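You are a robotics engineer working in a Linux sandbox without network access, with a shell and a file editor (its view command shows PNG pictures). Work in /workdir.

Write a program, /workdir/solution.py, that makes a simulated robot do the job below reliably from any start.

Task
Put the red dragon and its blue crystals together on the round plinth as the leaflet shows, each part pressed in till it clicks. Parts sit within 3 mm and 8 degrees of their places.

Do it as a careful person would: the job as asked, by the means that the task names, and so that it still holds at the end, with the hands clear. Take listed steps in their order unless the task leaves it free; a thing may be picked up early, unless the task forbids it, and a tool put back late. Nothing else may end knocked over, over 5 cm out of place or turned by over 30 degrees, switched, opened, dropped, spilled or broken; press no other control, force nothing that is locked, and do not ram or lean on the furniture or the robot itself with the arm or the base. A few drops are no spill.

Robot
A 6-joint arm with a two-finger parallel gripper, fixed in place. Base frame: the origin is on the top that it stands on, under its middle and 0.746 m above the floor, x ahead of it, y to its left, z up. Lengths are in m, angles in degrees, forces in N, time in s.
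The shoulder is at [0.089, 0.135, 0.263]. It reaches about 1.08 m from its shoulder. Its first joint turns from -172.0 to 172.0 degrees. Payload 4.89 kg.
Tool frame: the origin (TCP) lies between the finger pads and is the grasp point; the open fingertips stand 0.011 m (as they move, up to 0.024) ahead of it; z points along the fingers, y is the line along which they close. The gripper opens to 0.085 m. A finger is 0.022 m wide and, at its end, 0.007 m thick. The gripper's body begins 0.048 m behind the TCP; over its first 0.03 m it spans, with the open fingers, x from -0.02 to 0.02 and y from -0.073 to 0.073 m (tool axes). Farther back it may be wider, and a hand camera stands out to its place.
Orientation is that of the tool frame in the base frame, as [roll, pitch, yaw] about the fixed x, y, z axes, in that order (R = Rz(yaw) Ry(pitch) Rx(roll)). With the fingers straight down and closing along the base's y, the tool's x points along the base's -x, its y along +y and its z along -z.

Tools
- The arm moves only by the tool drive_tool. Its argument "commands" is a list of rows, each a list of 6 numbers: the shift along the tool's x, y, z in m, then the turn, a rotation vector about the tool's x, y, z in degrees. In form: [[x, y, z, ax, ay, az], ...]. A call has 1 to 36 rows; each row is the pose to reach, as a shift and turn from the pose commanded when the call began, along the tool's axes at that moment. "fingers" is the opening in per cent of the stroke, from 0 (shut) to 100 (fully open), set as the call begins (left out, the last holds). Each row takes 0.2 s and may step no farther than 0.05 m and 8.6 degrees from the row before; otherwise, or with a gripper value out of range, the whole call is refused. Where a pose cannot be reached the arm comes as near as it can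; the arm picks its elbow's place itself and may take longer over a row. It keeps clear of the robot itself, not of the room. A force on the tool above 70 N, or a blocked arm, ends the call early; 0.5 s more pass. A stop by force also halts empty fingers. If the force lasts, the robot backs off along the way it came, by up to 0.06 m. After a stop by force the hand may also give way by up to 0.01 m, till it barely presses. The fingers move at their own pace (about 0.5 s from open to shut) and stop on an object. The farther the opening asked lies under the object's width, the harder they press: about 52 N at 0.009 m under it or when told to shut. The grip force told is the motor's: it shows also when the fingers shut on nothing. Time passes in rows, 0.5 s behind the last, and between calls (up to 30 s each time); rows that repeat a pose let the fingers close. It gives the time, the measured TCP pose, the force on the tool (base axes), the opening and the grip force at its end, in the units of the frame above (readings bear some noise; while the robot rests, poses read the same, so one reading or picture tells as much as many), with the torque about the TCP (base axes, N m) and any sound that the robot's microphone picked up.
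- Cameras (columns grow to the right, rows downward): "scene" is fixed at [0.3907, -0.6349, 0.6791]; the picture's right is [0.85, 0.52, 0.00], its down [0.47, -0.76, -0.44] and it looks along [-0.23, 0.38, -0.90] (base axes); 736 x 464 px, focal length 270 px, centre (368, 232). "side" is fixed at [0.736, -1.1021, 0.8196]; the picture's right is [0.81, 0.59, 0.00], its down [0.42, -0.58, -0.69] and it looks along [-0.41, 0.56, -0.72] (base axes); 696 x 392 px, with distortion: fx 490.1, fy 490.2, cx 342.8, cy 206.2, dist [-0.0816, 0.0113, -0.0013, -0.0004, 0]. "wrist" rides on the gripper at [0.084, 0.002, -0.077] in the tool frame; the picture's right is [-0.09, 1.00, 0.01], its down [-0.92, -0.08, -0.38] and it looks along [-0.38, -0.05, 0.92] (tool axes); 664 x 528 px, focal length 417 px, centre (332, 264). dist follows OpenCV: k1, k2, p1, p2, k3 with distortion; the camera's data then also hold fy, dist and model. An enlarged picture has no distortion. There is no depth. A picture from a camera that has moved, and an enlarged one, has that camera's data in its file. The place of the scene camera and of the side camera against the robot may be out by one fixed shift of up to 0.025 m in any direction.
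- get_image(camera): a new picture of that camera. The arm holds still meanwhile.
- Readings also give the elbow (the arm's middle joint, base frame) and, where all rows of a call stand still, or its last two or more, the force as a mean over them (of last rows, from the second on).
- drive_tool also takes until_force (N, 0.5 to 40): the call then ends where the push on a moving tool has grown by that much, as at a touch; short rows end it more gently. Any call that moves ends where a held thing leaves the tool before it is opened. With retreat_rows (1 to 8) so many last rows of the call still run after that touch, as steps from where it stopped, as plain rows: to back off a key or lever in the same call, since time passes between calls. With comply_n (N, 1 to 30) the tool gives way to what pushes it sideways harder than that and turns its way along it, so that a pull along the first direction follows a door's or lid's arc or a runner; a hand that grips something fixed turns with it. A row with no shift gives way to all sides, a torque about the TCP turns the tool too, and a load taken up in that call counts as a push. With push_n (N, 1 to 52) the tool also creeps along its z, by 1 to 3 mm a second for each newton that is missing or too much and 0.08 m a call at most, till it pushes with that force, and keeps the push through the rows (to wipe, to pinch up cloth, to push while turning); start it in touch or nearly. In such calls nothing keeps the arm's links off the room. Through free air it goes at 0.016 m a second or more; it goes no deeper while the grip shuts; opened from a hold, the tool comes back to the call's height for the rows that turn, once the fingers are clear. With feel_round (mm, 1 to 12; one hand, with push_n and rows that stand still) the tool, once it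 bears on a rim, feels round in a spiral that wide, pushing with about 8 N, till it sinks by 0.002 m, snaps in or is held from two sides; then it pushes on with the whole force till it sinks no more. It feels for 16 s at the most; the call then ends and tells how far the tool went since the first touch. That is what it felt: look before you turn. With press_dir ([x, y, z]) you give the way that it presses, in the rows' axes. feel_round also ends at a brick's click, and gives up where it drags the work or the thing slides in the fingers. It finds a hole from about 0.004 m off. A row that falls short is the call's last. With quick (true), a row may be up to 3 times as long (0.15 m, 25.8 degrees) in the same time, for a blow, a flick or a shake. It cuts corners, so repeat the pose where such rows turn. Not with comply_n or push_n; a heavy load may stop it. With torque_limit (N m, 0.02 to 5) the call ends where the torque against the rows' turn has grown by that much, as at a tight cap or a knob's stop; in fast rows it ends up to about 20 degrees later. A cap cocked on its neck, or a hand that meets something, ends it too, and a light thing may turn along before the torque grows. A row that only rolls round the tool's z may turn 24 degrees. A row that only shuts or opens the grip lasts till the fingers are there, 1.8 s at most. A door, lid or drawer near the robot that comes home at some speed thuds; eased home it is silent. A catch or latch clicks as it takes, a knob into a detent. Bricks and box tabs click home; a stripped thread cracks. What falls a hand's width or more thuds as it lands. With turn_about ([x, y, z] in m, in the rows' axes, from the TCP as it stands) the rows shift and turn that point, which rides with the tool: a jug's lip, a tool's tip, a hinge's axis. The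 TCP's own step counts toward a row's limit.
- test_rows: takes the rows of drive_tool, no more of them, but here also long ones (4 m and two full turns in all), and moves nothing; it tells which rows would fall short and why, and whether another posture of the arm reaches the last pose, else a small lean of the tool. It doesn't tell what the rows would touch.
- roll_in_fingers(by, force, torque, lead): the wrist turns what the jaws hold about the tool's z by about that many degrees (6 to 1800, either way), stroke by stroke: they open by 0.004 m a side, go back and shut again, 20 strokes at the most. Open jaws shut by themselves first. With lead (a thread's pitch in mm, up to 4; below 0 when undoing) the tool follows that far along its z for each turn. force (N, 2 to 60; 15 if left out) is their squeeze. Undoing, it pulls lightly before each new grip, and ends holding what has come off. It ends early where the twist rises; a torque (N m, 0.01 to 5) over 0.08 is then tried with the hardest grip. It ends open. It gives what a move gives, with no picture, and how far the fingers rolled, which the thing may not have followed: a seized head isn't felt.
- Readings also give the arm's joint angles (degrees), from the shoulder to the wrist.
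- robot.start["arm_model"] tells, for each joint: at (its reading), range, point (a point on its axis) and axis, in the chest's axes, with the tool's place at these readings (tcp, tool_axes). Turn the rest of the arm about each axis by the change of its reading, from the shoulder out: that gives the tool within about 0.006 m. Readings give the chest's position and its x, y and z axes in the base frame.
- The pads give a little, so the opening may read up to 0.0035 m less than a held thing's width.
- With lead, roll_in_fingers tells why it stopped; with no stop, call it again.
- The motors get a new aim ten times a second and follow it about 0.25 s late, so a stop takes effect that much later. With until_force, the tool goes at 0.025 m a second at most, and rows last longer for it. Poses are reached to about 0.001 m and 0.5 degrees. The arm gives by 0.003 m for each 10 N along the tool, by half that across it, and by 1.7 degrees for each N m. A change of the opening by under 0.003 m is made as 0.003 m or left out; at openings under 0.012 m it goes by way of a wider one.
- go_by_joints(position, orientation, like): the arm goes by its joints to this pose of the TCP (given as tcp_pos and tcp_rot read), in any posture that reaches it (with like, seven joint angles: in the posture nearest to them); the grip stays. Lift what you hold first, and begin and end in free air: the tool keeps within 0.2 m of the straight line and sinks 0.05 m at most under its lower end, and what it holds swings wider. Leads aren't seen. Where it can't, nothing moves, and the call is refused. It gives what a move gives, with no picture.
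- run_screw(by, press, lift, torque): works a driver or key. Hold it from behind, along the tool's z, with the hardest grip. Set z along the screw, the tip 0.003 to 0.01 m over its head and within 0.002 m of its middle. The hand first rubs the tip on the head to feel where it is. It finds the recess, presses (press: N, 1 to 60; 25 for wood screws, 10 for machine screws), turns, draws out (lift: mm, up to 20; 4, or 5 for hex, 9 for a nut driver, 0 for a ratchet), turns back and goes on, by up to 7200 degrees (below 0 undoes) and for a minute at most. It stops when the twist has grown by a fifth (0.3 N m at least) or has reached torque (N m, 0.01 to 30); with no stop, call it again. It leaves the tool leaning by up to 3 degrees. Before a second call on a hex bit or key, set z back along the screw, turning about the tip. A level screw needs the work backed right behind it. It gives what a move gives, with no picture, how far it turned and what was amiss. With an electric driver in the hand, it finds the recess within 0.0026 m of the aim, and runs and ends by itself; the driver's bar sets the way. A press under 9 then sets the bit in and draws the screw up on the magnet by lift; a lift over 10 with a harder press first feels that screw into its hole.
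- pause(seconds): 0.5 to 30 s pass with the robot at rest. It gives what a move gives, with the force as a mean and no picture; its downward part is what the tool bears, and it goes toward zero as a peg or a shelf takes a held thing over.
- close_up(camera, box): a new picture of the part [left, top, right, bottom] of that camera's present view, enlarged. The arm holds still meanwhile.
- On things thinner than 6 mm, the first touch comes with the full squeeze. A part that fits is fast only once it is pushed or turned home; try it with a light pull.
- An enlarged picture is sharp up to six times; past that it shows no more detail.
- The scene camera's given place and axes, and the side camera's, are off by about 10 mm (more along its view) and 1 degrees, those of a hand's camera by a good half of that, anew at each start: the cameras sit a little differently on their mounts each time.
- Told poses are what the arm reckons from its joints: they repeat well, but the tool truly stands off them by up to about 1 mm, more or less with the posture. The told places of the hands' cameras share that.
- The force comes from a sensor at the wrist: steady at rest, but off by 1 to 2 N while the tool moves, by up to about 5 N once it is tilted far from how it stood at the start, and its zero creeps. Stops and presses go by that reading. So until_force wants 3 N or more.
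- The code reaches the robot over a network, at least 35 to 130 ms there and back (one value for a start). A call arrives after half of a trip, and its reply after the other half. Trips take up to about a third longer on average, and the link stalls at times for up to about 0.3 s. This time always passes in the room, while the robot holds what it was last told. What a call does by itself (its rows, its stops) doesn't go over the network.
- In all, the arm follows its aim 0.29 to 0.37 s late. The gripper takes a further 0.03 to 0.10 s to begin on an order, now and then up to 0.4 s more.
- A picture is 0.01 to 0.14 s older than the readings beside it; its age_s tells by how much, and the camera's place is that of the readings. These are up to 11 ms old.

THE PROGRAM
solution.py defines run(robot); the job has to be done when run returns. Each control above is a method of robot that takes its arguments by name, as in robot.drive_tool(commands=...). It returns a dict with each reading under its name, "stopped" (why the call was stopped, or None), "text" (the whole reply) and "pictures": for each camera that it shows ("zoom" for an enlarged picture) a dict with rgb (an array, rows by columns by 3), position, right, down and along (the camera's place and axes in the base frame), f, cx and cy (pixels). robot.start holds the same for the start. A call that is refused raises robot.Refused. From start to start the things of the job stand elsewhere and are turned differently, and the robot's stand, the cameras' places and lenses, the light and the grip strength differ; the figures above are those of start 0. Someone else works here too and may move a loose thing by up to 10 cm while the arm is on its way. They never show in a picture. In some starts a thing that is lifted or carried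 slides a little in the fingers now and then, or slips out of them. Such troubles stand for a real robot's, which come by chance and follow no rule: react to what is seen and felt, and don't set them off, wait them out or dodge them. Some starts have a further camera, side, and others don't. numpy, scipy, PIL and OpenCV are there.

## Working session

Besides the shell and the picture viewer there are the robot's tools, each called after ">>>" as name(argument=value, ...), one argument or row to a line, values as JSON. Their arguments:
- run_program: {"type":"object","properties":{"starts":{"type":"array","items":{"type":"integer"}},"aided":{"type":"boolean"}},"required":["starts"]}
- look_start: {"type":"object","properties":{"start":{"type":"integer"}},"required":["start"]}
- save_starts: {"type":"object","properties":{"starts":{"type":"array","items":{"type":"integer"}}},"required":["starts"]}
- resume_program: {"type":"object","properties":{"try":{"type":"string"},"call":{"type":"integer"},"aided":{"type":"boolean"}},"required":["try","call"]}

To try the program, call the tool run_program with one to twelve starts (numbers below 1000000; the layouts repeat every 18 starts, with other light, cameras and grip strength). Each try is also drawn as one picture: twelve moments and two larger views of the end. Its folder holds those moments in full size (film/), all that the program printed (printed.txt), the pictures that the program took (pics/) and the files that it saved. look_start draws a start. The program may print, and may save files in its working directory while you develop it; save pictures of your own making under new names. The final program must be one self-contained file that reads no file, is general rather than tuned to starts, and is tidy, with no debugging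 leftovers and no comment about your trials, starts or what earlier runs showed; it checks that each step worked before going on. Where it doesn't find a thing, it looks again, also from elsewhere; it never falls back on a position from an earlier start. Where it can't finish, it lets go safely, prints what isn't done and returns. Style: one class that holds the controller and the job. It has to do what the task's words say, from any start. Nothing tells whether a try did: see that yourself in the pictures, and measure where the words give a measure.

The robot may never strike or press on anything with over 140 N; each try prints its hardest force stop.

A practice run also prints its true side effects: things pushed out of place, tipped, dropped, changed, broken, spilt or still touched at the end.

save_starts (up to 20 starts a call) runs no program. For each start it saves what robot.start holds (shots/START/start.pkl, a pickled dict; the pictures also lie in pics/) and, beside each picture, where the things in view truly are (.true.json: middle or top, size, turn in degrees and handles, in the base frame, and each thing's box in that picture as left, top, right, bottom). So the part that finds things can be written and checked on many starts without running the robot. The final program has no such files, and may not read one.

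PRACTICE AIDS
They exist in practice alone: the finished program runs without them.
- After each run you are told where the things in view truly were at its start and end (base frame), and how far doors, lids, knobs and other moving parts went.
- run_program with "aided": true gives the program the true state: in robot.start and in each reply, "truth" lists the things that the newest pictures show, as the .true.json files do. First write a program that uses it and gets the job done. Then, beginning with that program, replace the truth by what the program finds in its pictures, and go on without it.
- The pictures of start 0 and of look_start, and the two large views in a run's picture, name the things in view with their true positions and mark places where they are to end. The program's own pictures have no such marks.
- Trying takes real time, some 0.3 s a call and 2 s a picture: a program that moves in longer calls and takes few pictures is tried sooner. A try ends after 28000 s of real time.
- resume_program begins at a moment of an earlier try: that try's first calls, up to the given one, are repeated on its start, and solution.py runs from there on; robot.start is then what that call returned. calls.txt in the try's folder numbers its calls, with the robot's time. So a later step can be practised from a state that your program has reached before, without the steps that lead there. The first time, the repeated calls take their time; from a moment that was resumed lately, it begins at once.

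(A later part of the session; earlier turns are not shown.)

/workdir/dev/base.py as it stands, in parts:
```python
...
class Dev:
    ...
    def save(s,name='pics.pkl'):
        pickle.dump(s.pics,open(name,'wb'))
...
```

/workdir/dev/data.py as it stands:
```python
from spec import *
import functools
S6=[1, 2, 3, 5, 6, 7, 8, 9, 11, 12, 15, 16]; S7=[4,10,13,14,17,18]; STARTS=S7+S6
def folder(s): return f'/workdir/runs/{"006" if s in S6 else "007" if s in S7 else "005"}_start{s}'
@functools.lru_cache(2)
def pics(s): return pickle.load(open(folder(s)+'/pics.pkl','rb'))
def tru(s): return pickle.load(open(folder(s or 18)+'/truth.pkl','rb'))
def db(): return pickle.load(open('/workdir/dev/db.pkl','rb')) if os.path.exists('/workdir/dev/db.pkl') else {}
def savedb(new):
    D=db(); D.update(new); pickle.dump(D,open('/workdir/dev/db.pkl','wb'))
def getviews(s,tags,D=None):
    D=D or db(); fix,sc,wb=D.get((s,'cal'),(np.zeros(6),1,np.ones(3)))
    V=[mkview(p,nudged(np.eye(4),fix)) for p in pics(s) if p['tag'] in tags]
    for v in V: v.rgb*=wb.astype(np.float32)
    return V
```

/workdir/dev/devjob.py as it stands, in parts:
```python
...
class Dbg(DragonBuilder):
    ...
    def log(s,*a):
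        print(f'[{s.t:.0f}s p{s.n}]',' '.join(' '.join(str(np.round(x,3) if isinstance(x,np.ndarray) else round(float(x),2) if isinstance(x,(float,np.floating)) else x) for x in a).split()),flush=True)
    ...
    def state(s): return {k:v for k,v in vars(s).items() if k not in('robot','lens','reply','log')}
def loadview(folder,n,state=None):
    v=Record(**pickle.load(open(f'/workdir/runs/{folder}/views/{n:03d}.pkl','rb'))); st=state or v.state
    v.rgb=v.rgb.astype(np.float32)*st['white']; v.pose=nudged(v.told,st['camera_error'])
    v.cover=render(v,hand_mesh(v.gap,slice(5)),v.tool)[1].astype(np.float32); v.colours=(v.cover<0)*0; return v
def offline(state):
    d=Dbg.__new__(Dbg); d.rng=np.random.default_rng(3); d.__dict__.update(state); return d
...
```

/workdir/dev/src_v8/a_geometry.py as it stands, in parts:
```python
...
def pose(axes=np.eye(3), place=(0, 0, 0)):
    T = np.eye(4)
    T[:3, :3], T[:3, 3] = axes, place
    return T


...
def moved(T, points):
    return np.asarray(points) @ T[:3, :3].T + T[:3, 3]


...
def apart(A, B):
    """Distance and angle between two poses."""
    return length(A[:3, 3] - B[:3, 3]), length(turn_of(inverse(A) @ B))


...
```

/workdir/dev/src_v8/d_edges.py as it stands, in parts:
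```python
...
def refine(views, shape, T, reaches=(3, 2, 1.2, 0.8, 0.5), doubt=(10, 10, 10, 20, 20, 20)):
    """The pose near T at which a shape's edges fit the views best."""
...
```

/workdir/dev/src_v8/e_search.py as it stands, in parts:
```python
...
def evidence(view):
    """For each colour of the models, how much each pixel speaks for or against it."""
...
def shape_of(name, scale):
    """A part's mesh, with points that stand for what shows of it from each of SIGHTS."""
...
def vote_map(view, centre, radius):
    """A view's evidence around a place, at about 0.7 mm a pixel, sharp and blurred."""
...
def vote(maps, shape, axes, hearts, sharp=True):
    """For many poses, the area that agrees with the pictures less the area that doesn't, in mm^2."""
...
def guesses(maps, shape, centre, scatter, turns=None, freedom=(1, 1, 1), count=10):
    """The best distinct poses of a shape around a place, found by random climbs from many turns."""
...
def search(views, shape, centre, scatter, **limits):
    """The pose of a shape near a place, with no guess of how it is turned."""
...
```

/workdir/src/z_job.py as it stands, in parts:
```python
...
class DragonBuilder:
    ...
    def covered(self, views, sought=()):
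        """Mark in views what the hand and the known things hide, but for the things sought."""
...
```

>>> run_program(
  starts=[208,210,300,301,302,303,304,305,306,307,308,309],
  aided=true,
)

```text
start 208: the program ran to its end; ended at 1064 s after 737 calls; force stops 0; side effects: none; picture: runs/050_start208/film.png
truly, at the start (base frame, m): dragon plinth middle [0.292, -0.556, 0.007], turned 13.0 degrees; crystal cluster middle [0.12, -0.464, 0.004], turned -43.0 degrees; dragon body middle [0.231, -0.843, 0.019], turned -16.0 degrees; dragon tail middle [0.061, -0.751, 0.015], turned -96.0 degrees; dragon wing middle [0.121, -0.819, 0.061], turned 87.0 degrees; dragon wing middle [0.148, -0.338, 0.061], turned 87.0 degrees; dragon neck middle [0.122, -0.654, 0.003], turned 164.0 degrees; dragon head middle [0.405, -0.756, 0.003], turned 16.0 degrees
truly, at the end (base frame, m): dragon plinth middle [0.292, -0.556, 0.007], turned 13.0 degrees; crystal cluster middle [0.338, -0.597, 0.038], turned -167.0 degrees; dragon body middle [0.29, -0.548, 0.05], turned 13.0 degrees; dragon tail middle [0.292, -0.484, 0.103], turned 10.0 degrees; dragon wing middle [0.228, -0.561, 0.127], turned 11.0 degrees; dragon wing middle [0.352, -0.533, 0.127], turned 14.0 degrees; dragon neck middle [0.297, -0.581, 0.103], turned 13.0 degrees; dragon head middle [0.301, -0.598, 0.145], turned 13.0 degrees
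The dragon and its crystals are in their places. | setbacks 1 MB 404 cpu 132

start 210: the program ran to its end; ended at 1332 s after 901 calls; force stops 0; side effects: none; picture: runs/050_start210/film.png
truly, at the start (base frame, m): dragon plinth middle [0.297, -0.49, 0.012], turned -100.0 degrees; crystal cluster middle [0.38, -0.18, 0.008], turned 17.0 degrees; dragon body middle [0.389, -0.837, 0.024], turned -5.0 degrees; dragon tail middle [0.417, -0.7, 0.011], turned 163.0 degrees; dragon wing middle [0.214, -0.766, 0.067], turned 93.0 degrees; dragon wing middle [0.185, -0.281, 0.067], turned 93.0 degrees; dragon neck middle [0.414, -0.223, 0.008], turned -37.0 degrees; dragon head middle [0.418, -0.383, 0.008], turned -131.0 degrees
truly, at the end (base frame, m): dragon plinth middle [0.297, -0.489, 0.012], turned -100.0 degrees; crystal cluster middle [0.24, -0.517, 0.043], turned 80.0 degrees; dragon body middle [0.306, -0.491, 0.056], turned -100.0 degrees; dragon tail middle [0.366, -0.518, 0.111], turned -102.0 degrees; dragon wing middle [0.318, -0.426, 0.136], turned -102.0 degrees; dragon wing middle [0.296, -0.556, 0.136], turned -98.0 degrees; dragon neck middle [0.271, -0.485, 0.111], turned -99.0 degrees; dragon head middle [0.253, -0.482, 0.154], turned -100.0 degrees; leaflet middle [-0.004, -0.513, 0.126], turned 108.0 degrees
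The dragon and its crystals are in their places. | setbacks 1 MB 405 cpu 187

start 300: the program ran to its end; ended at 1106 s after 788 calls; force stops 0; side effects: none; picture: runs/050_start300/film.png
truly, at the start (base frame, m): dragon plinth middle [0.299, -0.49, 0.012], turned -100.0 degrees; crystal cluster middle [0.383, -0.18, 0.008], turned 17.0 degrees; dragon body middle [0.391, -0.836, 0.024], turned -5.0 degrees; dragon tail middle [0.419, -0.7, 0.011], turned 163.0 degrees; dragon wing middle [0.216, -0.765, 0.067], turned 93.0 degrees; dragon wing middle [0.187, -0.281, 0.067], turned 93.0 degrees; dragon neck middle [0.417, -0.222, 0.008], turned -37.0 degrees; dragon head middle [0.421, -0.383, 0.008], turned -131.0 degrees; leaflet middle [-0.001, -0.513, 0.126], turned 108.0 degrees
truly, at the end (base frame, m): dragon plinth middle [0.308, -0.563, 0.012], turned -99.0 degrees; crystal cluster middle [0.251, -0.592, 0.043], turned -10.0 degrees; dragon body middle [0.317, -0.564, 0.056], turned -99.0 degrees; dragon tail middle [0.377, -0.592, 0.111], turned -102.0 degrees; dragon wing middle [0.328, -0.5, 0.136], turned -100.0 degrees; dragon wing middle [0.307, -0.629, 0.136], turned -97.0 degrees; dragon neck middle [0.282, -0.559, 0.111], turned -100.0 degrees; dragon head middle [0.264, -0.556, 0.154], turned -99.0 degrees; leaflet middle [-0.001, -0.513, 0.126], turned 108.0 degrees
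The dragon and its crystals are in their places. | setbacks 2 MB 401 cpu 174

start 301: the program ran to its end; ended at 1534 s after 1113 calls; force stops 0; side effects: none; picture: runs/050_start301/film.png
truly, at the start (base frame, m): dragon plinth middle [0.237, -0.605, 0.012], turned 166.0 degrees; crystal cluster middle [0.045, -0.373, 0.008], turned 121.0 degrees; dragon body middle [0.035, -0.814, 0.024], turned -161.0 degrees; dragon tail middle [0.162, -0.91, 0.019], turned 53.0 degrees; dragon wing middle [0.115, -0.844, 0.068], turned 91.0 degrees; dragon wing middle [0.107, -0.356, 0.068], turned 91.0 degrees; dragon neck middle [0.052, -0.633, 0.008], turned -123.0 degrees; dragon head middle [0.266, -0.446, 0.007], turned -151.0 degrees
truly, at the end (base frame, m): dragon plinth middle [0.237, -0.605, 0.012], turned 166.0 degrees; crystal cluster middle [0.212, -0.545, 0.044], turned -105.0 degrees; dragon body middle [0.234, -0.614, 0.056], turned 166.0 degrees; dragon tail middle [0.202, -0.674, 0.113], turned 164.0 degrees; dragon wing middle [0.3, -0.63, 0.138], turned 166.0 degrees; dragon wing middle [0.169, -0.598, 0.138], turned 167.0 degrees; dragon neck middle [0.243, -0.579, 0.113], turned 166.0 degrees; dragon head middle [0.248, -0.561, 0.157], turned 166.0 degrees
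The dragon and its crystals are in their places. | setbacks 1 MB 396 cpu 201

start 302: the program ran to its end; ended at 1131 s after 786 calls; force stops 0; side effects: none; picture: runs/050_start302/film.png
truly, at the start (base frame, m): dragon plinth middle [0.207, -0.551, 0.01], turned 103.0 degrees; crystal cluster middle [0.216, -0.229, 0.006], turned 83.0 degrees; dragon body middle [0.243, -0.883, 0.021], turned -17.0 degrees; dragon tail middle [0.407, -0.798, 0.017], turned -143.0 degrees; dragon wing middle [0.153, -0.808, 0.062], turned 94.0 degrees; dragon wing middle [0.116, -0.329, 0.062], turned 94.0 degrees; dragon neck middle [0.076, -0.541, 0.006], turned -95.0 degrees; dragon head middle [0.356, -0.609, 0.006], turned 123.0 degrees; leaflet middle [-0.105, -0.509, 0.126], turned 99.0 degrees
truly, at the end (base frame, m): dragon plinth middle [0.207, -0.551, 0.01], turned 103.0 degrees; crystal cluster middle [0.246, -0.506, 0.039], turned 13.0 degrees; dragon body middle [0.198, -0.553, 0.051], turned 103.0 degrees; dragon tail middle [0.136, -0.552, 0.103], turned 102.0 degrees; dragon wing middle [0.21, -0.614, 0.126], turned 100.0 degrees; dragon wing middle [0.184, -0.493, 0.126], turned 105.0 degrees; dragon neck middle [0.231, -0.546, 0.103], turned 102.0 degrees; dragon head middle [0.248, -0.542, 0.144], turned 103.0 degrees
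The dragon and its crystals are in their places. | setbacks 1 MB 397 cpu 163

start 303: the program ran to its end; ended at 1585 s after 1043 calls; force stops 0; side effects: none; picture: runs/050_start303/film.png
truly, at the start (base frame, m): dragon plinth middle [0.22, -0.514, 0.007], turned -90.0 degrees; crystal cluster middle [-0.022, -0.395, 0.003], turned 86.0 degrees; dragon body middle [0.02, -0.767, 0.019], turned -11.0 degrees; dragon tail middle [0.366, -0.757, 0.015], turned -57.0 degrees; dragon wing middle [0.107, -0.811, 0.062], turned 94.0 degrees; dragon wing middle [0.076, -0.326, 0.062], turned 94.0 degrees; dragon neck middle [0.073, -0.507, 0.003], turned -116.0 degrees; dragon head middle [0.238, -0.26, 0.003], turned -139.0 degrees
truly, at the end (base frame, m): dragon plinth middle [0.22, -0.51, 0.007], turned -90.0 degrees; crystal cluster middle [0.169, -0.547, 0.038], turned 179.0 degrees; dragon body middle [0.229, -0.51, 0.051], turned -90.0 degrees; dragon tail middle [0.293, -0.526, 0.106], turned -91.0 degrees; dragon wing middle [0.23, -0.444, 0.13], turned -92.0 degrees; dragon wing middle [0.226, -0.575, 0.13], turned -92.0 degrees; dragon neck middle [0.194, -0.509, 0.106], turned -90.0 degrees; dragon head middle [0.176, -0.51, 0.149], turned -90.0 degrees
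The dragon and its crystals are in their places. | setbacks 2 MB 401 cpu 223

start 304: the program ran to its end; ended at 899 s after 611 calls; force stops 0; side effects: none; picture: runs/050_start304/film.png
truly, at the start (base frame, m): dragon plinth middle [0.149, -0.526, 0.004], turned -124.0 degrees; crystal cluster middle [0.315, -0.499, 0.001], turned 166.0 degrees; dragon body middle [0.044, -0.772, 0.016], turned 180.0 degrees; dragon tail middle [0.24, -0.67, 0.012], turned -69.0 degrees; dragon wing middle [0.152, -0.781, 0.059], turned 95.0 degrees; dragon wing middle [0.113, -0.299, 0.059], turned 95.0 degrees; dragon neck middle [0.283, -0.398, 0.001], turned 18.0 degrees; dragon head middle [0.372, -0.528, 0.0], turned 169.0 degrees; leaflet middle [-0.142, -0.49, 0.131], turned 94.0 degrees
truly, at the end (base frame, m): dragon plinth middle [0.149, -0.526, 0.004], turned -124.0 degrees; crystal cluster middle [0.086, -0.529, 0.035], turned -34.0 degrees; dragon body middle [0.156, -0.531, 0.047], turned -124.0 degrees; dragon tail middle [0.199, -0.58, 0.102], turned -126.0 degrees; dragon wing middle [0.194, -0.479, 0.126], turned -128.0 degrees; dragon wing middle [0.121, -0.585, 0.126], turned -122.0 degrees; dragon neck middle [0.127, -0.512, 0.102], turned -124.0 degrees; dragon head middle [0.112, -0.502, 0.144], turned -124.0 degrees; leaflet middle [-0.142, -0.49, 0.131], turned 94.0 degrees
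The dragon and its crystals are in their places. | setbacks 0 MB 411 cpu 109

start 305: the program ran to its end; ended at 1124 s after 838 calls; force stops 0; side effects: none; picture: runs/050_start305/film.png
truly, at the start (base frame, m): dragon plinth middle [0.234, -0.648, 0.009], turned -31.0 degrees; crystal cluster middle [-0.003, -0.433, 0.005], turned -150.0 degrees; dragon body middle [0.166, -0.859, 0.02], turned 140.0 degrees; dragon tail middle [0.326, -0.887, 0.016], turned 131.0 degrees; dragon wing middle [0.075, -0.823, 0.062], turned 86.0 degrees; dragon wing middle [0.11, -0.343, 0.062], turned 86.0 degrees; dragon neck middle [0.039, -0.561, 0.005], turned -130.0 degrees; dragon head middle [0.244, -0.501, 0.005], turned -104.0 degrees; leaflet middle [-0.169, -0.446, 0.123], turned 87.0 degrees
truly, at the end (base frame, m): dragon plinth middle [0.234, -0.648, 0.009], turned -31.0 degrees; crystal cluster middle [0.239, -0.709, 0.039], turned 148.0 degrees; dragon body middle [0.238, -0.641, 0.051], turned -31.0 degrees; dragon tail middle [0.284, -0.597, 0.104], turned -34.0 degrees; dragon wing middle [0.185, -0.608, 0.127], turned -33.0 degrees; dragon wing middle [0.292, -0.673, 0.127], turned -30.0 degrees; dragon neck middle [0.221, -0.669, 0.104], turned -31.0 degrees; dragon head middle [0.212, -0.685, 0.145], turned -31.0 degrees
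The dragon and its crystals are in their places. | setbacks 0 MB 403 cpu 139

start 306: the program ran to its end; ended at 907 s after 617 calls; force stops 0; side effects: none; picture: runs/050_start306/film.png
truly, at the start (base frame, m): dragon plinth middle [0.149, -0.537, 0.008], turned 158.0 degrees; crystal cluster middle [0.377, -0.507, 0.005], turned 117.0 degrees; dragon body middle [0.361, -0.82, 0.02], turned 142.0 degrees; dragon tail middle [0.431, -0.669, 0.016], turned 95.0 degrees; dragon wing middle [0.171, -0.807, 0.064], turned 90.0 degrees; dragon wing middle [0.171, -0.321, 0.064], turned 90.0 degrees; dragon neck middle [0.313, -0.276, 0.004], turned -128.0 degrees; dragon head middle [0.459, -0.502, 0.004], turned 18.0 degrees
truly, at the end (base frame, m): dragon plinth middle [0.149, -0.537, 0.008], turned 158.0 degrees; crystal cluster middle [0.134, -0.475, 0.04], turned 68.0 degrees; dragon body middle [0.146, -0.545, 0.052], turned 158.0 degrees; dragon tail middle [0.106, -0.598, 0.108], turned 155.0 degrees; dragon wing middle [0.207, -0.571, 0.132], turned 156.0 degrees; dragon wing middle [0.085, -0.521, 0.132], turned 159.0 degrees; dragon neck middle [0.159, -0.513, 0.108], turned 157.0 degrees; dragon head middle [0.166, -0.495, 0.151], turned 158.0 degrees; leaflet middle [-0.076, -0.509, 0.122], turned 89.0 degrees
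The dragon and its crystals are in their places. | setbacks 0 MB 404 cpu 105

start 307: the program ran to its end; ended at 1029 s after 707 calls; force stops 0; side effects: none; picture: runs/050_start307/film.png
truly, at the start (base frame, m): dragon plinth middle [0.529, -0.373, 0.013], turned 104.0 degrees; crystal cluster middle [0.411, -0.247, 0.01], turned -155.0 degrees; dragon body middle [0.728, -0.514, 0.024], turned 51.0 degrees; dragon tail middle [0.633, -0.599, 0.012], turned 13.0 degrees; dragon wing middle [0.509, -0.579, 0.063], turned 129.0 degrees; dragon wing middle [0.212, -0.208, 0.063], turned 129.0 degrees; dragon neck middle [0.257, -0.37, 0.009], turned 52.0 degrees; dragon head middle [0.319, -0.413, 0.009], turned 69.0 degrees
truly, at the end (base frame, m): dragon plinth middle [0.528, -0.372, 0.013], turned 104.0 degrees; crystal cluster middle [0.565, -0.328, 0.041], turned 15.0 degrees; dragon body middle [0.521, -0.374, 0.053], turned 104.0 degrees; dragon tail middle [0.46, -0.373, 0.103], turned 102.0 degrees; dragon wing middle [0.534, -0.432, 0.125], turned 102.0 degrees; dragon wing middle [0.505, -0.316, 0.125], turned 106.0 degrees; dragon neck middle [0.551, -0.366, 0.103], turned 104.0 degrees; dragon head middle [0.568, -0.362, 0.142], turned 104.0 degrees
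The dragon and its crystals are in their places. | setbacks 1 MB 408 cpu 131

start 308: the program ran to its end; ended at 1594 s after 969 calls; force stops 0; side effects: none; picture: runs/050_start308/film.png
truly, at the start (base frame, m): dragon plinth middle [0.483, -0.227, 0.012], turned 123.0 degrees; crystal cluster middle [0.224, -0.217, 0.008], turned 63.0 degrees; dragon body middle [0.825, -0.343, 0.023], turned 138.0 degrees; dragon tail middle [0.683, -0.334, 0.019], turned -10.0 degrees; dragon wing middle [0.702, -0.458, 0.064], turned 140.0 degrees; dragon wing middle [0.336, -0.15, 0.064], turned 140.0 degrees; dragon neck middle [0.613, -0.041, 0.008], turned -131.0 degrees; dragon head middle [0.695, -0.135, 0.008], turned -140.0 degrees
truly, at the end (base frame, m): dragon plinth middle [0.483, -0.227, 0.012], turned 123.0 degrees; crystal cluster middle [0.504, -0.172, 0.041], turned 33.0 degrees; dragon body middle [0.476, -0.232, 0.053], turned 123.0 degrees; dragon tail middle [0.418, -0.251, 0.104], turned 120.0 degrees; dragon wing middle [0.725, -0.461, 0.013], turned 108.0 degrees; dragon wing middle [0.336, -0.15, 0.064], turned 140.0 degrees; dragon neck middle [0.613, -0.041, 0.008], turned -131.0 degrees; dragon head middle [0.695, -0.135, 0.008], turned -140.0 degrees
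Stopped: the right wing wasn't found. Not mounted: right wing, left wing, neck, head. | setbacks 10 MB 404 cpu 274

start 309: the program ran to its end; ended at 1130 s after 810 calls; force stops 0; side effects: none; picture: runs/050_start309/film.png
truly, at the start (base frame, m): dragon plinth middle [0.553, 0.218, 0.006], turned 179.0 degrees; crystal cluster middle [0.299, 0.109, 0.002], turned 96.0 degrees; dragon body middle [0.975, 0.329, 0.017], turned -89.0 degrees; dragon tail middle [0.864, 0.075, 0.005], turned 41.0 degrees; dragon wing middle [0.802, 0.148, 0.057], turned 176.0 degrees; dragon wing middle [0.326, 0.179, 0.057], turned 176.0 degrees; dragon neck middle [0.522, 0.393, 0.002], turned 72.0 degrees; dragon head middle [0.329, 0.268, 0.002], turned -116.0 degrees; leaflet middle [0.612, -0.118, 0.13], turned 173.0 degrees
truly, at the end (base frame, m): dragon plinth middle [0.55, 0.218, 0.006], turned 179.0 degrees; crystal cluster middle [0.517, 0.265, 0.035], turned -1.0 degrees; dragon body middle [0.55, 0.209, 0.046], turned 179.0 degrees; dragon tail middle [0.533, 0.151, 0.097], turned 177.0 degrees; dragon wing middle [0.61, 0.207, 0.119], turned 177.0 degrees; dragon wing middle [0.49, 0.21, 0.119], turned -179.0 degrees; dragon neck middle [0.551, 0.242, 0.097], turned 179.0 degrees; dragon head middle [0.551, 0.259, 0.136], turned 179.0 degrees
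The dragon and its crystals are in their places. | setbacks 0 MB 429 cpu 143
```

```bash
cd /workdir; for s in 208 210 300 301 302 303 304 305 306 307 309; do echo == $s; grep -E "SETBACK|stopped|no click|no route|plinth again|thud|leaflet|\] plinth [0-9]" runs/050_start$s/log.txt | cut -c1-200; rm -rf runs/050_start$s/pics; done; for s in 208 210 300 302 304 305 306 307 309; do rm -rf runs/050_start$s/views; done; sed -n '/checkpoint right wing/,$p' runs/050_start308/log.txt | grep -v "   press" | cut -c1-200 | head -150
```

```text
== 208
[35s p9] leaflet 0.92 [-0.149 -0.544 0.001] 1.02
[62s p17] plinth 8 0.85 [ 0.292 -0.556 -0.006] 0.96 0.02 [ 5.84 -2.664 2.184 0.356 0.167 0.125]
[62s p17] leaflet 0.89 [-0.153 -0.56 -0.004] 1.07
[205s p41] SETBACK the crystal isn't where it was
== 210
[41s p9] leaflet 0.84 [-0.002 -0.499 -0.001] 0.96
[69s p17] plinth 8 0.34 [ 0.29 -0.484 -0.001] 0.94 0.02 [10.794 7.238 3.979 -0.227 0.698 -0.58 ]
[102s p26] plinth 8 0.83 [ 0.297 -0.49 -0.003] 0.99 0.02 [10.627 7.828 3.881 -0.085 0.725 -0.511]
[102s p26] leaflet 0.87 [-0.006 -0.514 -0. ] 0.98
[542s p78] SETBACK the fingers didn't get hold of the tail
== 300
[33s p9] leaflet 0.86 [-0.009 -0.518 -0. ] 1.0
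[58s p17] plinth 8 0.83 [ 0.299 -0.49 -0.002] 0.99 0.03 [ 0.572 -0.881 8.804 0.014 -0.337 0.387]
[58s p17] leaflet 0.83 [-0.004 -0.512 0.001] 0.98
[168s p35] stopped [0.3613, -0.1897, 0.047] [168.3, 28.7, -169.1] [0.5, -0.1, 0.4] [-0.01, 0.08, -0.01] stopped in row 5: the held thing left the tool; the commanded pose is now the measured one
[169s p35] SETBACK the crystal slipped out of the fingers
[284s p55] plinth again 0.75 [ 0.308 -0.563 -0.002]
[544s p85] SETBACK the fingers didn't get hold of the tail
== 301
[33s p9] leaflet 0.89 [-0.134 -0.739 0.001] 1.01
[58s p17] plinth 8 0.82 [ 0.236 -0.605 -0.003] 1.02 0.02 [-1.078 -1.563 4.327 -0.357 -0.234 -0.035]
[58s p17] leaflet 0.25 [-0.172 -0.597 -0.001] 1.09
[176s p35] SETBACK the crystal isn't where it was
== 302
[34s p9] leaflet 0.87 [-0.11 -0.513 -0.001] 0.98
[59s p17] plinth 8 0.85 [ 0.207 -0.551 -0.005] 0.94 0.02 [-3.125 5.613 10.706 0.235 -0.251 0.324]
[59s p17] leaflet 0.87 [-0.11 -0.509 -0.003] 1.0
[742s p104] SETBACK the neck isn't where it was
== 303
[35s p9] leaflet 0.86 [-0.175 -0.599 0. ] 0.98
[59s p16] plinth 7 0.87 [ 0.22 -0.515 -0.008] 0.99 0.02 [ 5.703 -3.669 4.506 0.183 -0.011 -0.355]
[59s p16] leaflet 0.86 [-0.174 -0.605 -0.006] 0.98
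[725s p96] stopped [0.0797, -0.3818, 0.0983] [-179.2, 12.5, -87.5] [0.6, -0.7, 1.0] [0.07, 0.08, 0.0] stopped in row 6: the held thing left the tool; the commanded pose is now the measured one
[727s p96] SETBACK the left wing slipped out of the fingers
[972s p122] stopped [-0.0232, -0.6342, 0.0745] [-163.5, -15.9, 170.0] [-1.2, 0.9, -1.7] [-0.22, -0.09, 0.11] stopped in row 7: the held thing left the tool; the commanded pose is now the measured one
[975s p122] SETBACK the left wing slipped out of the fingers
== 304
[35s p9] leaflet 0.89 [-0.14 -0.491 0. ] 1.04
[60s p16] plinth 7 0.87 [ 0.148 -0.526 -0.01 ] 0.98 0.02 [ 6.207 1.314 7.999 0.167 -0.751 -0.075]
[60s p16] leaflet 0.31 [-0.169 -0.686 -0.007] 1.0
== 305
[42s p9] leaflet 0.92 [-0.185 -0.443 0.001] 0.99
[67s p17] plinth 8 0.22 [ 0.242 -0.645 -0.006] 0.88 0.02 [-6.694 -8.495 4.94 0.753 -0.077 -0.726]
[98s p26] plinth 8 0.82 [ 0.233 -0.648 -0.005] 0.95 0.02 [-6.927 -8.563 4.868 0.748 -0.042 -0.756]
[98s p26] leaflet 0.89 [-0.172 -0.444 -0.003] 0.97
== 306
[43s p9] leaflet 0.74 [-0.076 -0.509 -0. ] 0.97
[68s p16] plinth 7 0.83 [ 0.149 -0.536 -0.006] 1.0 0.02 [ 0.57 1.088 -0.715 -0.019 -0.031 -0.339]
[68s p16] leaflet 0.75 [-0.079 -0.509 -0.003] 0.97
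== 307
[34s p9] leaflet 0.87 [ 0.156 -0.534 0.002] 0.97
[61s p17] plinth 8 0.79 [ 0.529 -0.373 -0. ] 0.9 0.02 [ 6.831 -3.793 -3.308 0.536 -0.273 -0.269]
[61s p17] leaflet 0.85 [ 0.159 -0.536 0.002] 0.97
[293s p50] stopped [0.416, -0.3221, 0.1508] [-178.0, 11.9, 31.3] [1.2, 1.0, -0.3] [-0.15, 0.18, -0.02] stopped in row 5: the held thing left the tool; the commanded pose is now the measured one
[297s p50] SETBACK the body slipped out of the fingers
== 309
[33s p9] leaflet 0.89 [ 0.605 -0.124 -0. ] 1.05
[59s p17] plinth 8 0.26 [ 0.55 0.215 -0.009] 0.95 0.02 [ 6.02 -2.006 11.018 0.198 0.645 -0.24 ]
[90s p26] plinth 8 0.86 [ 0.553 0.218 -0.007] 0.91 0.02 [ 6.092 -1.632 10.492 0.25 0.633 -0.223]
[90s p26] leaflet 0.87 [ 0.612 -0.12 -0.006] 1.04
[563s p82] === checkpoint right wing call 367
[575s p85] locate right wing 0.83 [0. 0.08] up [ 0.04 -0.01 1. ]
[575s p85] plan right wing 2.22 ['plinth'] () False
[582s p85] grasp 0 z [-0. 0. -1.] tilt 3.0
[582s p86] pregrasp 0.92 [ 0.1 -0. 0.1]
[586s p86] gripped 12.4 12.09 [-0.1 0.1 0.4]
[588s p86] SETBACK the right wing slipped out of the fingers
[588s p86] stopped [0.6699, -0.4297, 0.0975] [178.7, -2.5, 140.8] [0.0, -0.2, -0.8] [0.05, 0.01, 0.0] stopped in row 1: the held thing left the tool; the commanded pose is now the measured one
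[590s p86] SETBACK the hand met something on its way
[593s p86] TRUE dragon wing [ 0.336 -0.15 0.064] -> [ 0.729 -0.461 0.012] 107.0 101
[607s p90] try right wing 0.4 [ 0.723 -0.432 0.019] 170 0.05 0.04
[627s p94] try right wing 0.34 [ 0.721 -0.433 0.019] 168 0.05 0.04
[637s p96] try right wing 0.32 [ 0.718 -0.429 0.022] 170 0.04 0.06
[656s p100] try right wing 0.78 [ 0.722 -0.431 0.018] 156 0.05 0.04
[669s p102] locate right wing 0.77 [0.001 0.404] up [ 0.28 0.94 -0.19]
[669s p102] plan right wing 29.21 ['table', 'left rack', 'plinth'] () False
[676s p102] grasp 2 z [ 0. -0.97 -0.26] tilt 30.0
[676s p103] pregrasp 0.73 [ 0.3 -0.2 0.1]
[680s p103] gripped 15.1 14.88 [-0.2 -0.5 0.4]
[680s p103] stopped [0.6825, -0.4346, 0.077] [162.1, -25.1, -156.1] [-0.1, -0.7, 0.0] [0.08, -0.01, -0.1] stopped in row 5: the held thing left the tool; the commanded pose is now the measured one
[682s p103] SETBACK the right wing slipped out of the fingers
[684s p103] TRUE dragon wing [ 0.729 -0.461 0.012] -> [ 0.725 -0.461 0.013] 108.0 102
[698s p107] try right wing 0.26 [ 0.72 -0.43 0.02] 139 0.05 0.04
[719s p111] try right wing 0.35 [ 0.713 -0.427 0.02 ] 116 0.04 0.06
[740s p115] try right wing 0.27 [ 0.715 -0.427 0.017] 103 0.04 0.04
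[761s p119] try right wing 0.29 [ 0.716 -0.429 0.017] 110 0.05 0.04
[784s p123] try right wing 0.25 [ 0.719 -0.43 0.016] 122 0.05 0.04
[809s p127] try right wing 0.26 [ 0.72 -0.429 0.015] 75 0.04 0.03
[829s p131] SETBACK the right wing wasn't found
[848s p135] try right wing 0.26 [ 0.72 -0.432 0.018] 131 0.05 0.04
[866s p139] try right wing 0.33 [ 0.718 -0.432 0.019] 145 0.05 0.04
[886s p143] try right wing 0.32 [ 0.716 -0.428 0.016] 95 0.04 0.04
[912s p147] try right wing 0.31 [ 0.716 -0.43 0.016] 108 0.04 0.04
[932s p151] try right wing 0.35 [ 0.722 -0.433 0.015] 121 0.05 0.04
[953s p155] try right wing 0.32 [ 0.717 -0.429 0.015] 97 0.04 0.04
[973s p159] SETBACK the right wing wasn't found
[992s p163] try right wing 0.26 [ 0.72 -0.431 0.018] 131 0.05 0.04
[1006s p165] try right wing 0.32 [ 0.718 -0.428 0.021] 115 0.05 0.04
[1026s p169] try right wing 0.31 [ 0.717 -0.43 0.019] 103 0.05 0.04
[1045s p173] try right wing 0.32 [ 0.713 -0.426 0.019] 66 0.03 0.04
[1067s p177] try right wing 0.37 [ 0.715 -0.427 0.02 ] 65 0.04 0.04
[1092s p181] try right wing 0.34 [ 0.712 -0.426 0.018] 74 0.04 0.04
[1116s p185] try right wing 0.27 [ 0.713 -0.426 0.017] 47 0.04 0.03
[1136s p189] SETBACK the right wing wasn't found
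[1158s p193] try right wing 0.26 [ 0.721 -0.433 0.018] 134 0.05 0.04
[1177s p197] try right wing 0.3 [ 0.717 -0.43 0.019] 142 0.05 0.04
[1197s p201] try right wing 0.34 [ 0.715 -0.428 0.016] 105 0.04 0.04
[1222s p205] try right wing 0.34 [ 0.714 -0.428 0.015] 115 0.04 0.04
[1244s p209] try right wing 0.33 [ 0.716 -0.429 0.016] 127 0.04 0.04
[1270s p213] try right wing 0.35 [ 0.732 -0.427 0.011] 39 0.03 0.02
[1294s p217] SETBACK the right wing wasn't found
[1312s p221] try right wing 0.27 [ 0.717 -0.432 0.018] 149 0.05 0.04
[1334s p225] try right wing 0.27 [ 0.72 -0.435 0.018] 169 0.05 0.04
[1352s p229] try right wing 0.35 [ 0.718 -0.433 0.019] 163 0.05 0.04
[1379s p233] try right wing 0.31 [ 0.719 -0.433 0.02 ] 160 0.05 0.05
[1403s p237] try right wing 0.26 [ 0.721 -0.432 0.019] 119 0.05 0.04
[1436s p243] SETBACK the right wing wasn't found
[1460s p247] try right wing 0.29 [ 0.717 -0.429 0.018] 84 0.04 0.04
[1483s p251] try right wing 0.29 [ 0.718 -0.432 0.018] 167 0.04 0.04
[1502s p255] try right wing 0.32 [ 0.715 -0.43 0.017] 123 0.04 0.04
[1528s p259] try right wing 0.35 [ 0.717 -0.431 0.017] 127 0.04 0.04
[1548s p263] try right wing 0.43 [ 0.72 -0.431 0.017] 120 0.05 0.04
[1571s p267] try right wing 0.46 [ 0.714 -0.432 0.016] 117 0.04 0.03
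[1591s p271] SETBACK the right wing wasn't found
Stopped: the right wing wasn't found. Not mounted: right wing, left wing, neck, head.
```

View /workdir/runs/050_start308/film.png

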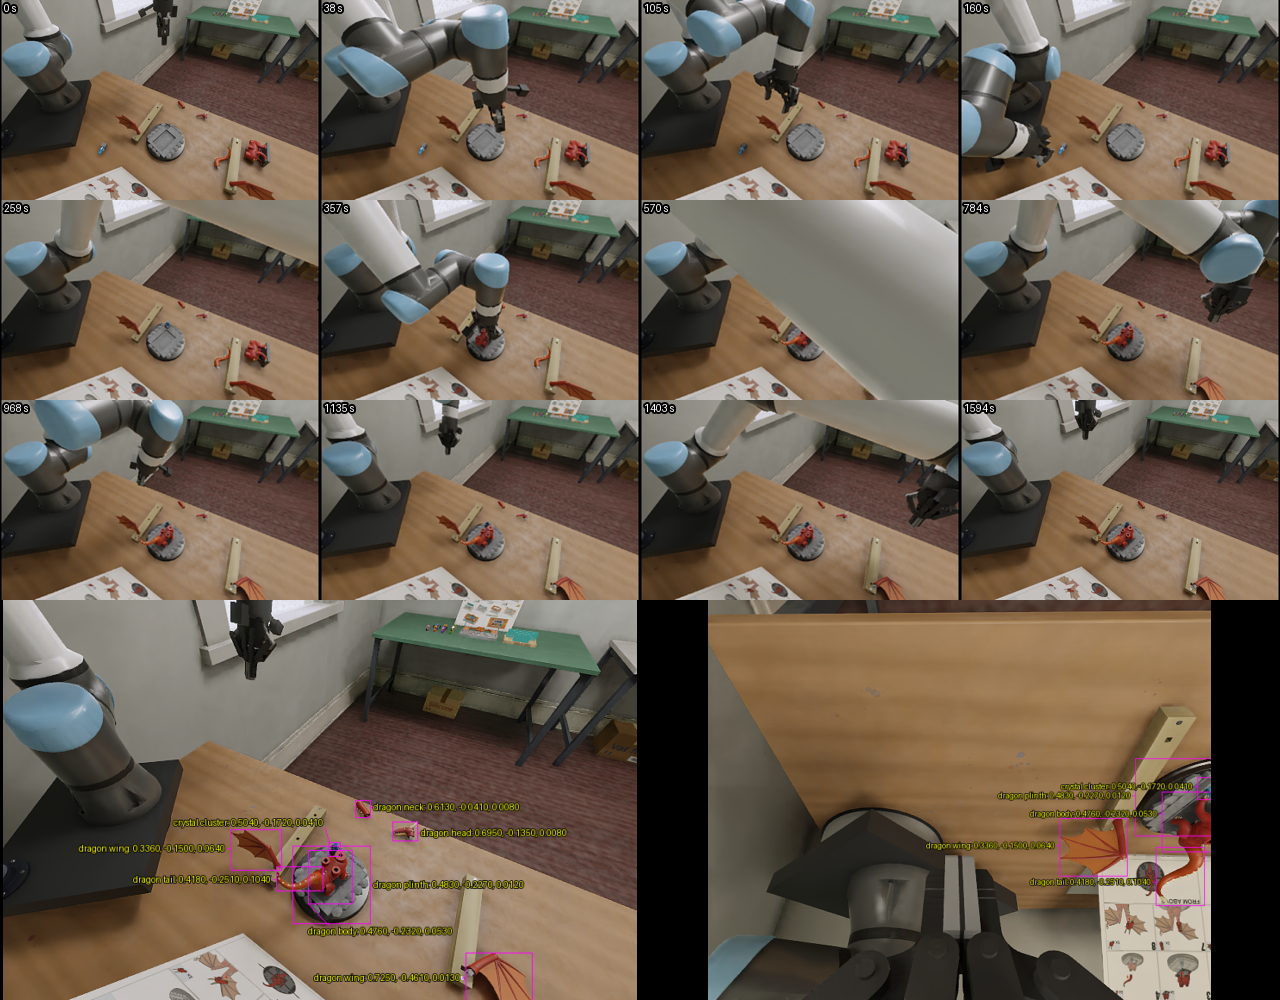

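```bash
cd /workdir; cat src/e_search.py; cat > dev/t54.py <<'E'
from devjob import *
from PIL import Image
f=sys.argv[1]; ims=[loadview(f,int(n)).rgb.clip(0,255).astype(np.uint8) for n in sys.argv[2:]]
ims=[cv2.resize(i,(480,382),interpolation=cv2.INTER_AREA) for i in ims]
while len(ims)%4: ims.append(ims[0]*0)
Image.fromarray(np.vstack([np.hstack(ims[k:k+4]) for k in range(0,len(ims),4)])).save('/workdir/v/a.png')
E
cd dev; python3 t54.py 050_start308 89 90 99 100 106 107 110 111 220 221 270 271
```

```text
# ---------------------------------------------------------------- finding a part by its colours

SIGHTS = directions(240)


def soft(x):
    return np.clip(0.5 + 0.5 * x, 0, 1)


def evidence(view):
    """For each colour of the models, how much each pixel speaks for or against it."""
    rgb = cv2.GaussianBlur(view.rgb, (0, 0), 0.7)
    warm, yellow = redness(rgb), np.log((rgb[..., 1] + 10) / (rgb[..., 2] + 10))
    red, tint = warm - 0.25 * yellow, np.hypot(warm, yellow)
    red = soft((red - np.clip(np.percentile(red[::4, ::4], 40), 0.15, 0.4) - 0.3) / 0.1)
    warm = soft((warm - np.clip(np.median(warm[::4, ::4]), 0.1, 0.45) - 0.2) / 0.08)
    blue = soft((blueness(rgb) - 0.35) / 0.12)
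    pale = soft((0.7 * np.clip(np.median(tint[::4, ::4]), 0.3, 0.6) - tint) / 0.08)
    pale *= soft((rgb[..., 1] - 60) / 20) * (1 - blue)
    votes = np.zeros((VAGUE + 1,) + red.shape, np.float32)
    votes[RED], votes[BLUE], votes[SKIN] = 2 * red - 1, 2 * blue - 1, warm - 0.5
    votes[GREY] = votes[IVORY] = 0.4 * pale - 0.2 - 0.8 * (red + blue)
    votes[YELLOW] = 0.2 - 0.8 * red - 0.5 * pale
    return votes


@cache
def shape_of(name, scale):
    """A part's mesh, with points that stand for what shows of it from each of SIGHTS."""
    mesh = mesh_of(SOLIDS[name], scale)
    middle = (mesh.points.min(0) + mesh.points.max(0)) / 2
    radius = length(mesh.points - middle).max()
    points, colours, areas = [], [], []
    for sight in SIGHTS:
        right = unit(np.cross(sight, UP))
        view = Record(pose=pose(np.c_[right, np.cross(sight, right), sight], middle - 0.3 * sight),
                      f=31 * 0.3 / radius, centre=np.array([32, 32]), rgb=np.empty((65, 65)))
        shown, near = render(view, mesh, np.eye(4))
        at = np.argwhere(shown >= 0)
        areas.append(len(at) * (radius / 31) ** 2)
        at = at[np.sort(np.arange(160) * 0.618034 % 1 * len(at)).astype(int)]
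        points.append(view.pose[:3, 3] + rays(view, at[:, ::-1]) / near[tuple(at.T)][:, None])
        colours.append(mesh.colours[mesh.patches[shown[tuple(at.T)]]])
    points, colours = np.array(points), np.array(colours)
    heart = points[np.isin(colours, (RED, BLUE, SKIN))].mean(0)
    return Record(mesh=mesh, middle=middle, radius=radius, heart=heart, points=(points - heart).astype(np.float32),
                  colours=colours, areas=np.array(areas))


def vote_map(view, centre, radius):
    """A view's evidence around a place, at about 0.7 mm a pixel, sharp and blurred."""
    seen = moved(inverse(view.pose), centre)
    votes = evidence(view)
    votes *= (view.cover * seen[2] < 1) & ((votes < 0) | ~np.isin(view.colours, PAINTS + (WOOD,)))
    gain = min(1.0, max(seen[2], 0.05) / view.f / (0.7 * MM))
    sharp = np.pad([cv2.resize(v, None, fx=gain, fy=gain, interpolation=cv2.INTER_AREA) for v in votes],
                   ((0, 0), (1, 1), (1, 1)))
    blur = 0.08 * radius * view.f * gain / max(seen[2], 0.05)
    blurred = np.pad([cv2.GaussianBlur(v[1:-1, 1:-1], (0, 0), blur) for v in sharp], ((0, 0), (1, 1), (1, 1)))
    return Record(pose=view.pose, f=view.f * gain, centre=(view.centre + 0.5) * gain + 0.5, depth=seen[2],
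                  votes=(blurred, sharp))


def vote(maps, shape, axes, hearts, sharp=True):
    """For many poses, the area that agrees with the pictures less the area that doesn't, in mm^2."""
    total = 0
    for view in maps:
        turned = (view.pose[:3, :3].T @ axes).astype(np.float32)
        seen = moved(inverse(view.pose), hearts).astype(np.float32)
        sight = (np.einsum("nij,ni->nj", turned, seen) @ SIGHTS.T).argmax(1)
        pixels = to_pixels(view, shape.points[sight] @ turned.transpose(0, 2, 1) + seen[:, None])
        votes = view.votes[sharp]
        u, v = (np.clip(pixels[..., k] + 0.5, 0, votes.shape[2 - k] - 1).astype(int) for k in (0, 1))
        total = total + votes[shape.colours[sight], v, u].mean(1) * shape.areas[sight] * (view.depth / seen[:, 2]) ** 2
    return total / len(maps) / MM ** 2


def guesses(maps, shape, centre, scatter, turns=None, freedom=(1, 1, 1), count=10):
    """The best distinct poses of a shape around a place, found by random climbs from many turns."""
    rng = np.random.default_rng(1)
    turns = Rotation.random(1200, rng) if turns is None else turns
    hearts = centre + rng.normal(size=(len(turns), 3)) * scatter
    for keep, rounds, stride, sharp in ((1200, 7, 1.0, False), (300, 25, 0.6, False), (80, 50, 0.25, True)):
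        score = vote(maps, shape, turns.as_matrix(), hearts, sharp)
        best = np.argsort(-score)[:keep]
        turns, hearts, score = turns[best], hearts[best], score[best]
        for _ in range(rounds):
            step = rng.normal(size=(2, len(score), 3)) * rng.random((2, len(score), 1)) * stride
            tried = Rotation.from_rotvec(step[0] * freedom * 0.3) * turns, hearts + step[1] * 0.15 * shape.radius
            new = vote(maps, shape, tried[0].as_matrix(), tried[1], sharp)
            new[length(tried[1] - centre) > 3 * scatter + 0.4 * shape.radius] = -np.inf
            better = (new > score)[:, None]
            turns = Rotation.from_quat(np.where(better, tried[0].as_quat(), turns.as_quat()))
            hearts, score = np.where(better, tried[1], hearts), np.maximum(new, score)
    found = []
    for k in np.argsort(-score):
        T = pose(turns[k].as_matrix(), hearts[k]) @ shift(-shape.heart)
        if len(found) < count and all(apart(T, other.pose)[1] > 20 for other in found):
            found.append(Record(pose=T, score=score[k]))
    return found


def search(views, shape, centre, scatter, **limits):
    """The pose of a shape near a place, with no guess of how it is turned."""
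    maps = [vote_map(view, centre, shape.radius) for view in views]
    best = None
    for guess in guesses(maps, shape, centre, scatter, **limits):
        fit = refine(views, shape, guess.pose, np.geomspace(0.1 * shape.radius / MM, 0.5, 8))
        if best is None or fit.share > best.share:
            best = fit
        if best.share > 0.8:
            break
    return best
```

View /workdir/v/a.png

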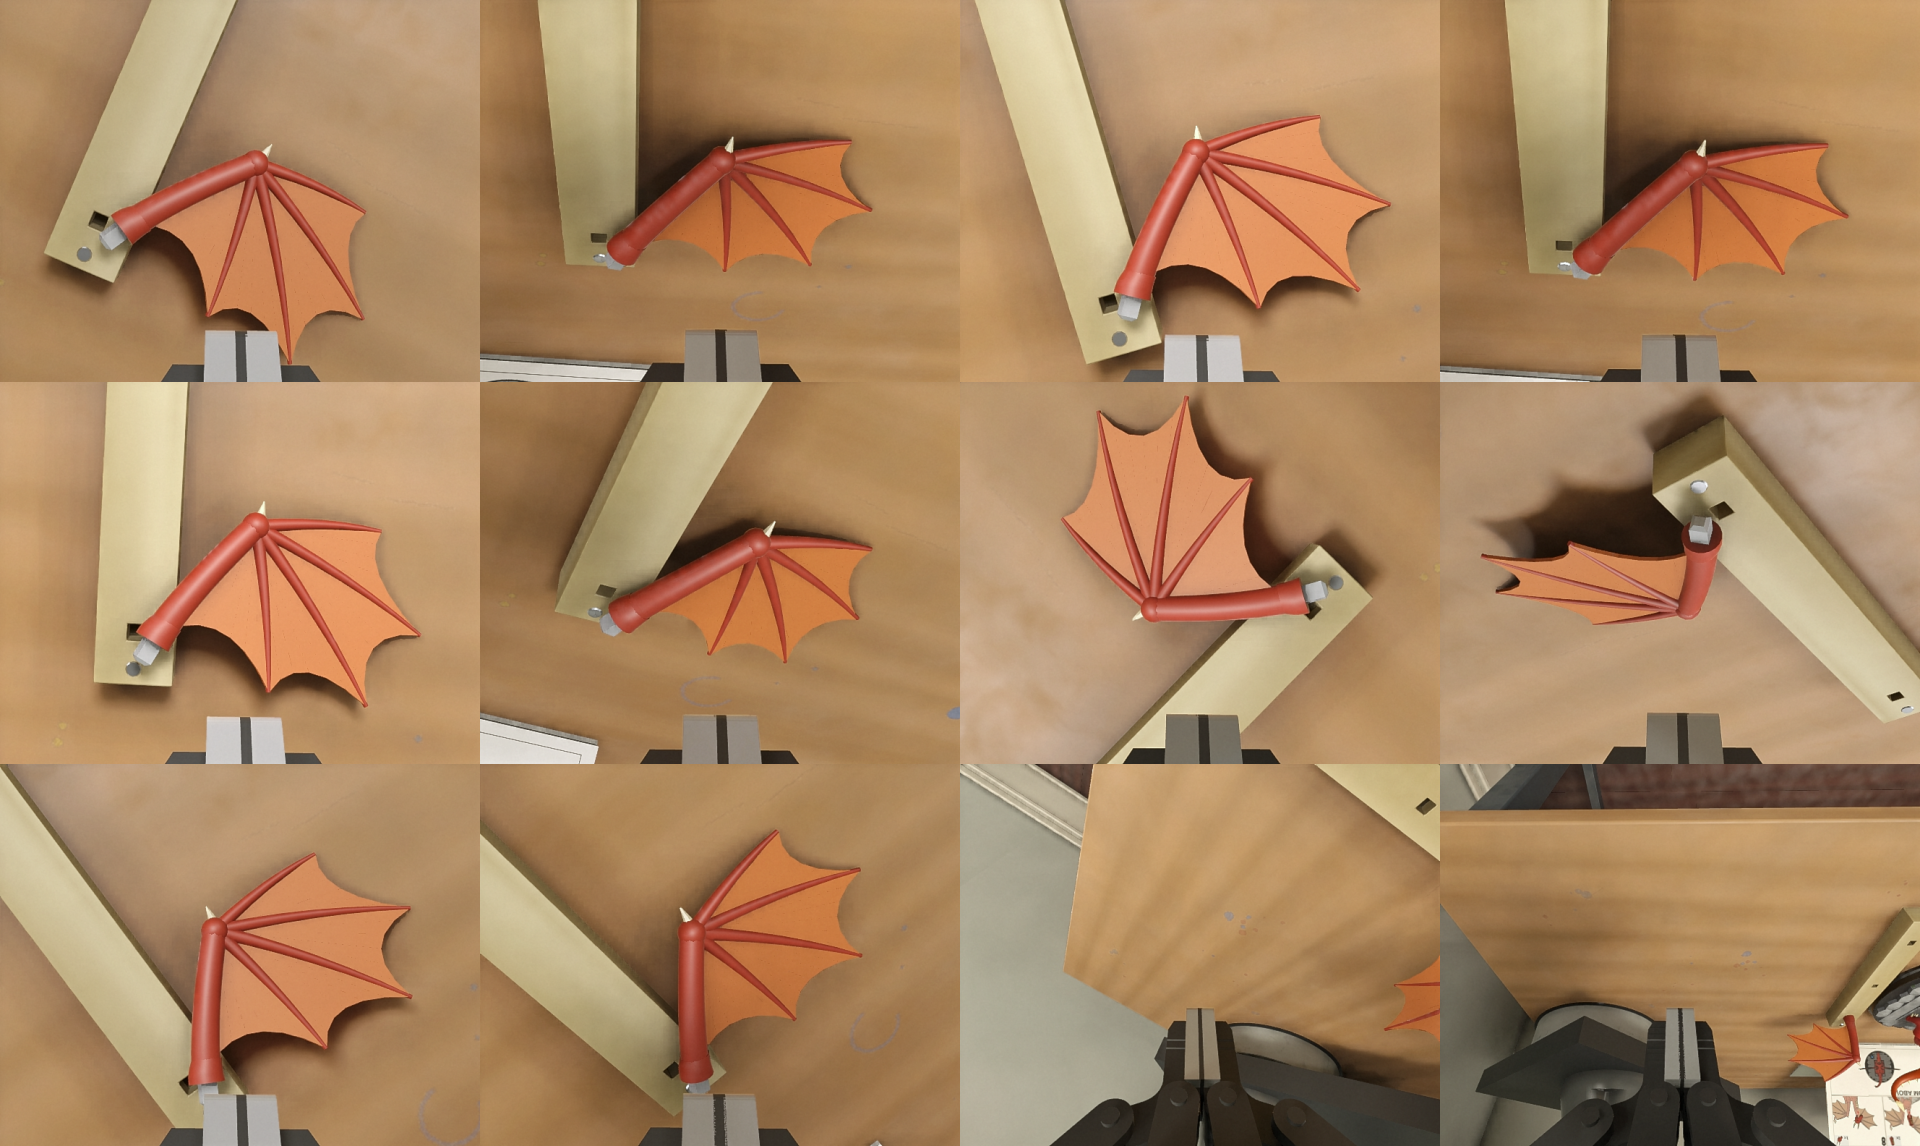

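```bash
cd /workdir/dev; cat > t55.py <<'E'
from devjob import *
from PIL import Image
import re
f='050_start308'
cases=[(int(m[1]),np.array(m[2].split(),float)) for l in open(f'/workdir/runs/{f}/log.txt') if (m:=re.search(r'p(\d+)\] try right wing [\d.]+ \[(.*)\] \d',l))]
def get(n):
    V=[loadview(f,n-1),loadview(f,n)]; d=offline(V[1].state); return d,d.covered(V)
if __name__=='__main__':
  T0=loadview(f,103).state['poses']['right wing']; ims=[]
  for n,c in cases[:12]:
    d,V=get(n); sh=shape_of('right wing',d.scale)
    fit=refine(V,sh,T0,np.geomspace(7,.5,8)); maps=[vote_map(v,c,sh.radius) for v in V]
    h=moved(fit.pose,sh.heart)
    G=guesses(maps,sh,c,0.008)
    print(n,'true share %.2f'%fit.share,'heart-c',((h-c)/MM).round(),'limit',round((3*.008+.4*sh.radius)/MM),'vote',vote(maps,sh,fit.pose[None,:3,:3],h[None]).round(),vote(maps,sh,fit.pose[None,:3,:3],h[None],False).round(),'guesses',[(round(g.score),round(apart(g.pose,fit.pose)[1])) for g in G[:5]])
    if len(ims)<4:
        E=[evidence(v) for v in V]; ims.append(np.hstack([((e[k]+1)*127).astype(np.uint8) for e in E for k in (RED,SKIN)]))
  Image.fromarray(np.vstack([cv2.resize(i,(1600,318)) for i in ims])).save('/workdir/v/a.png')
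E
python3 t55.py
```

```text
17 true share 0.08 heart-c [ -86. -112.  -14.] limit 53 vote [-1753.] [-1725.] guesses [(1631, 100), (1604, 120), (1538, 119), (1509, 167), (1509, 147)]
90 true share 0.79 heart-c [  7. -22.  -5.] limit 53 vote [1468.] [49.] guesses [(886, 19), (612, 35), (573, 21), (469, 133), (463, 98)]
94 true share 0.80 heart-c [  9. -21.  -5.] limit 53 vote [1405.] [-19.] guesses [(581, 27), (556, 104), (551, 26), (487, 32), (456, 112)]
96 true share 0.81 heart-c [ 12. -24.  -7.] limit 53 vote [931.] [-118.] guesses [(453, 140), (437, 103), (402, 172), (359, 111), (348, 113)]
100 true share 0.78 heart-c [  8. -23.  -4.] limit 53 vote [1287.] [-87.] guesses [(557, 39), (465, 105), (453, 98), (449, 145), (447, 113)]
107 true share 0.79 heart-c [  5. -23.  -5.] limit 53 vote [828.] [-255.] guesses [(325, 82), (316, 101), (294, 112), (273, 110), (267, 122)]
111 true share 0.74 heart-c [ 12. -26.  -5.] limit 53 vote [108.] [-603.] guesses [(288, 121), (275, 170), (270, 154), (253, 96), (249, 138)]
115 true share 0.76 heart-c [ 10. -26.  -2.] limit 53 vote [716.] [-426.] guesses [(219, 79), (219, 88), (189, 90), (185, 54), (181, 167)]
119 true share 0.78 heart-c [  9. -24.  -2.] limit 53 vote [1291.] [-106.] guesses [(419, 109), (388, 124), (385, 86), (383, 72), (374, 87)]
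123 true share 0.78 heart-c [  6. -23.  -1.] limit 53 vote [577.] [-451.] guesses [(222, 103), (211, 101), (207, 113), (194, 112), (166, 74)]
127 true share 0.77 heart-c [  5. -24.  -0.] limit 53 vote [772.] [-447.] guesses [(293, 98), (292, 101), (288, 99), (274, 102), (262, 104)]
135 true share 0.78 heart-c [  5. -21.  -3.] limit 53 vote [1206.] [-108.] guesses [(564, 38), (545, 23), (456, 113), (447, 115), (420, 140)]
```

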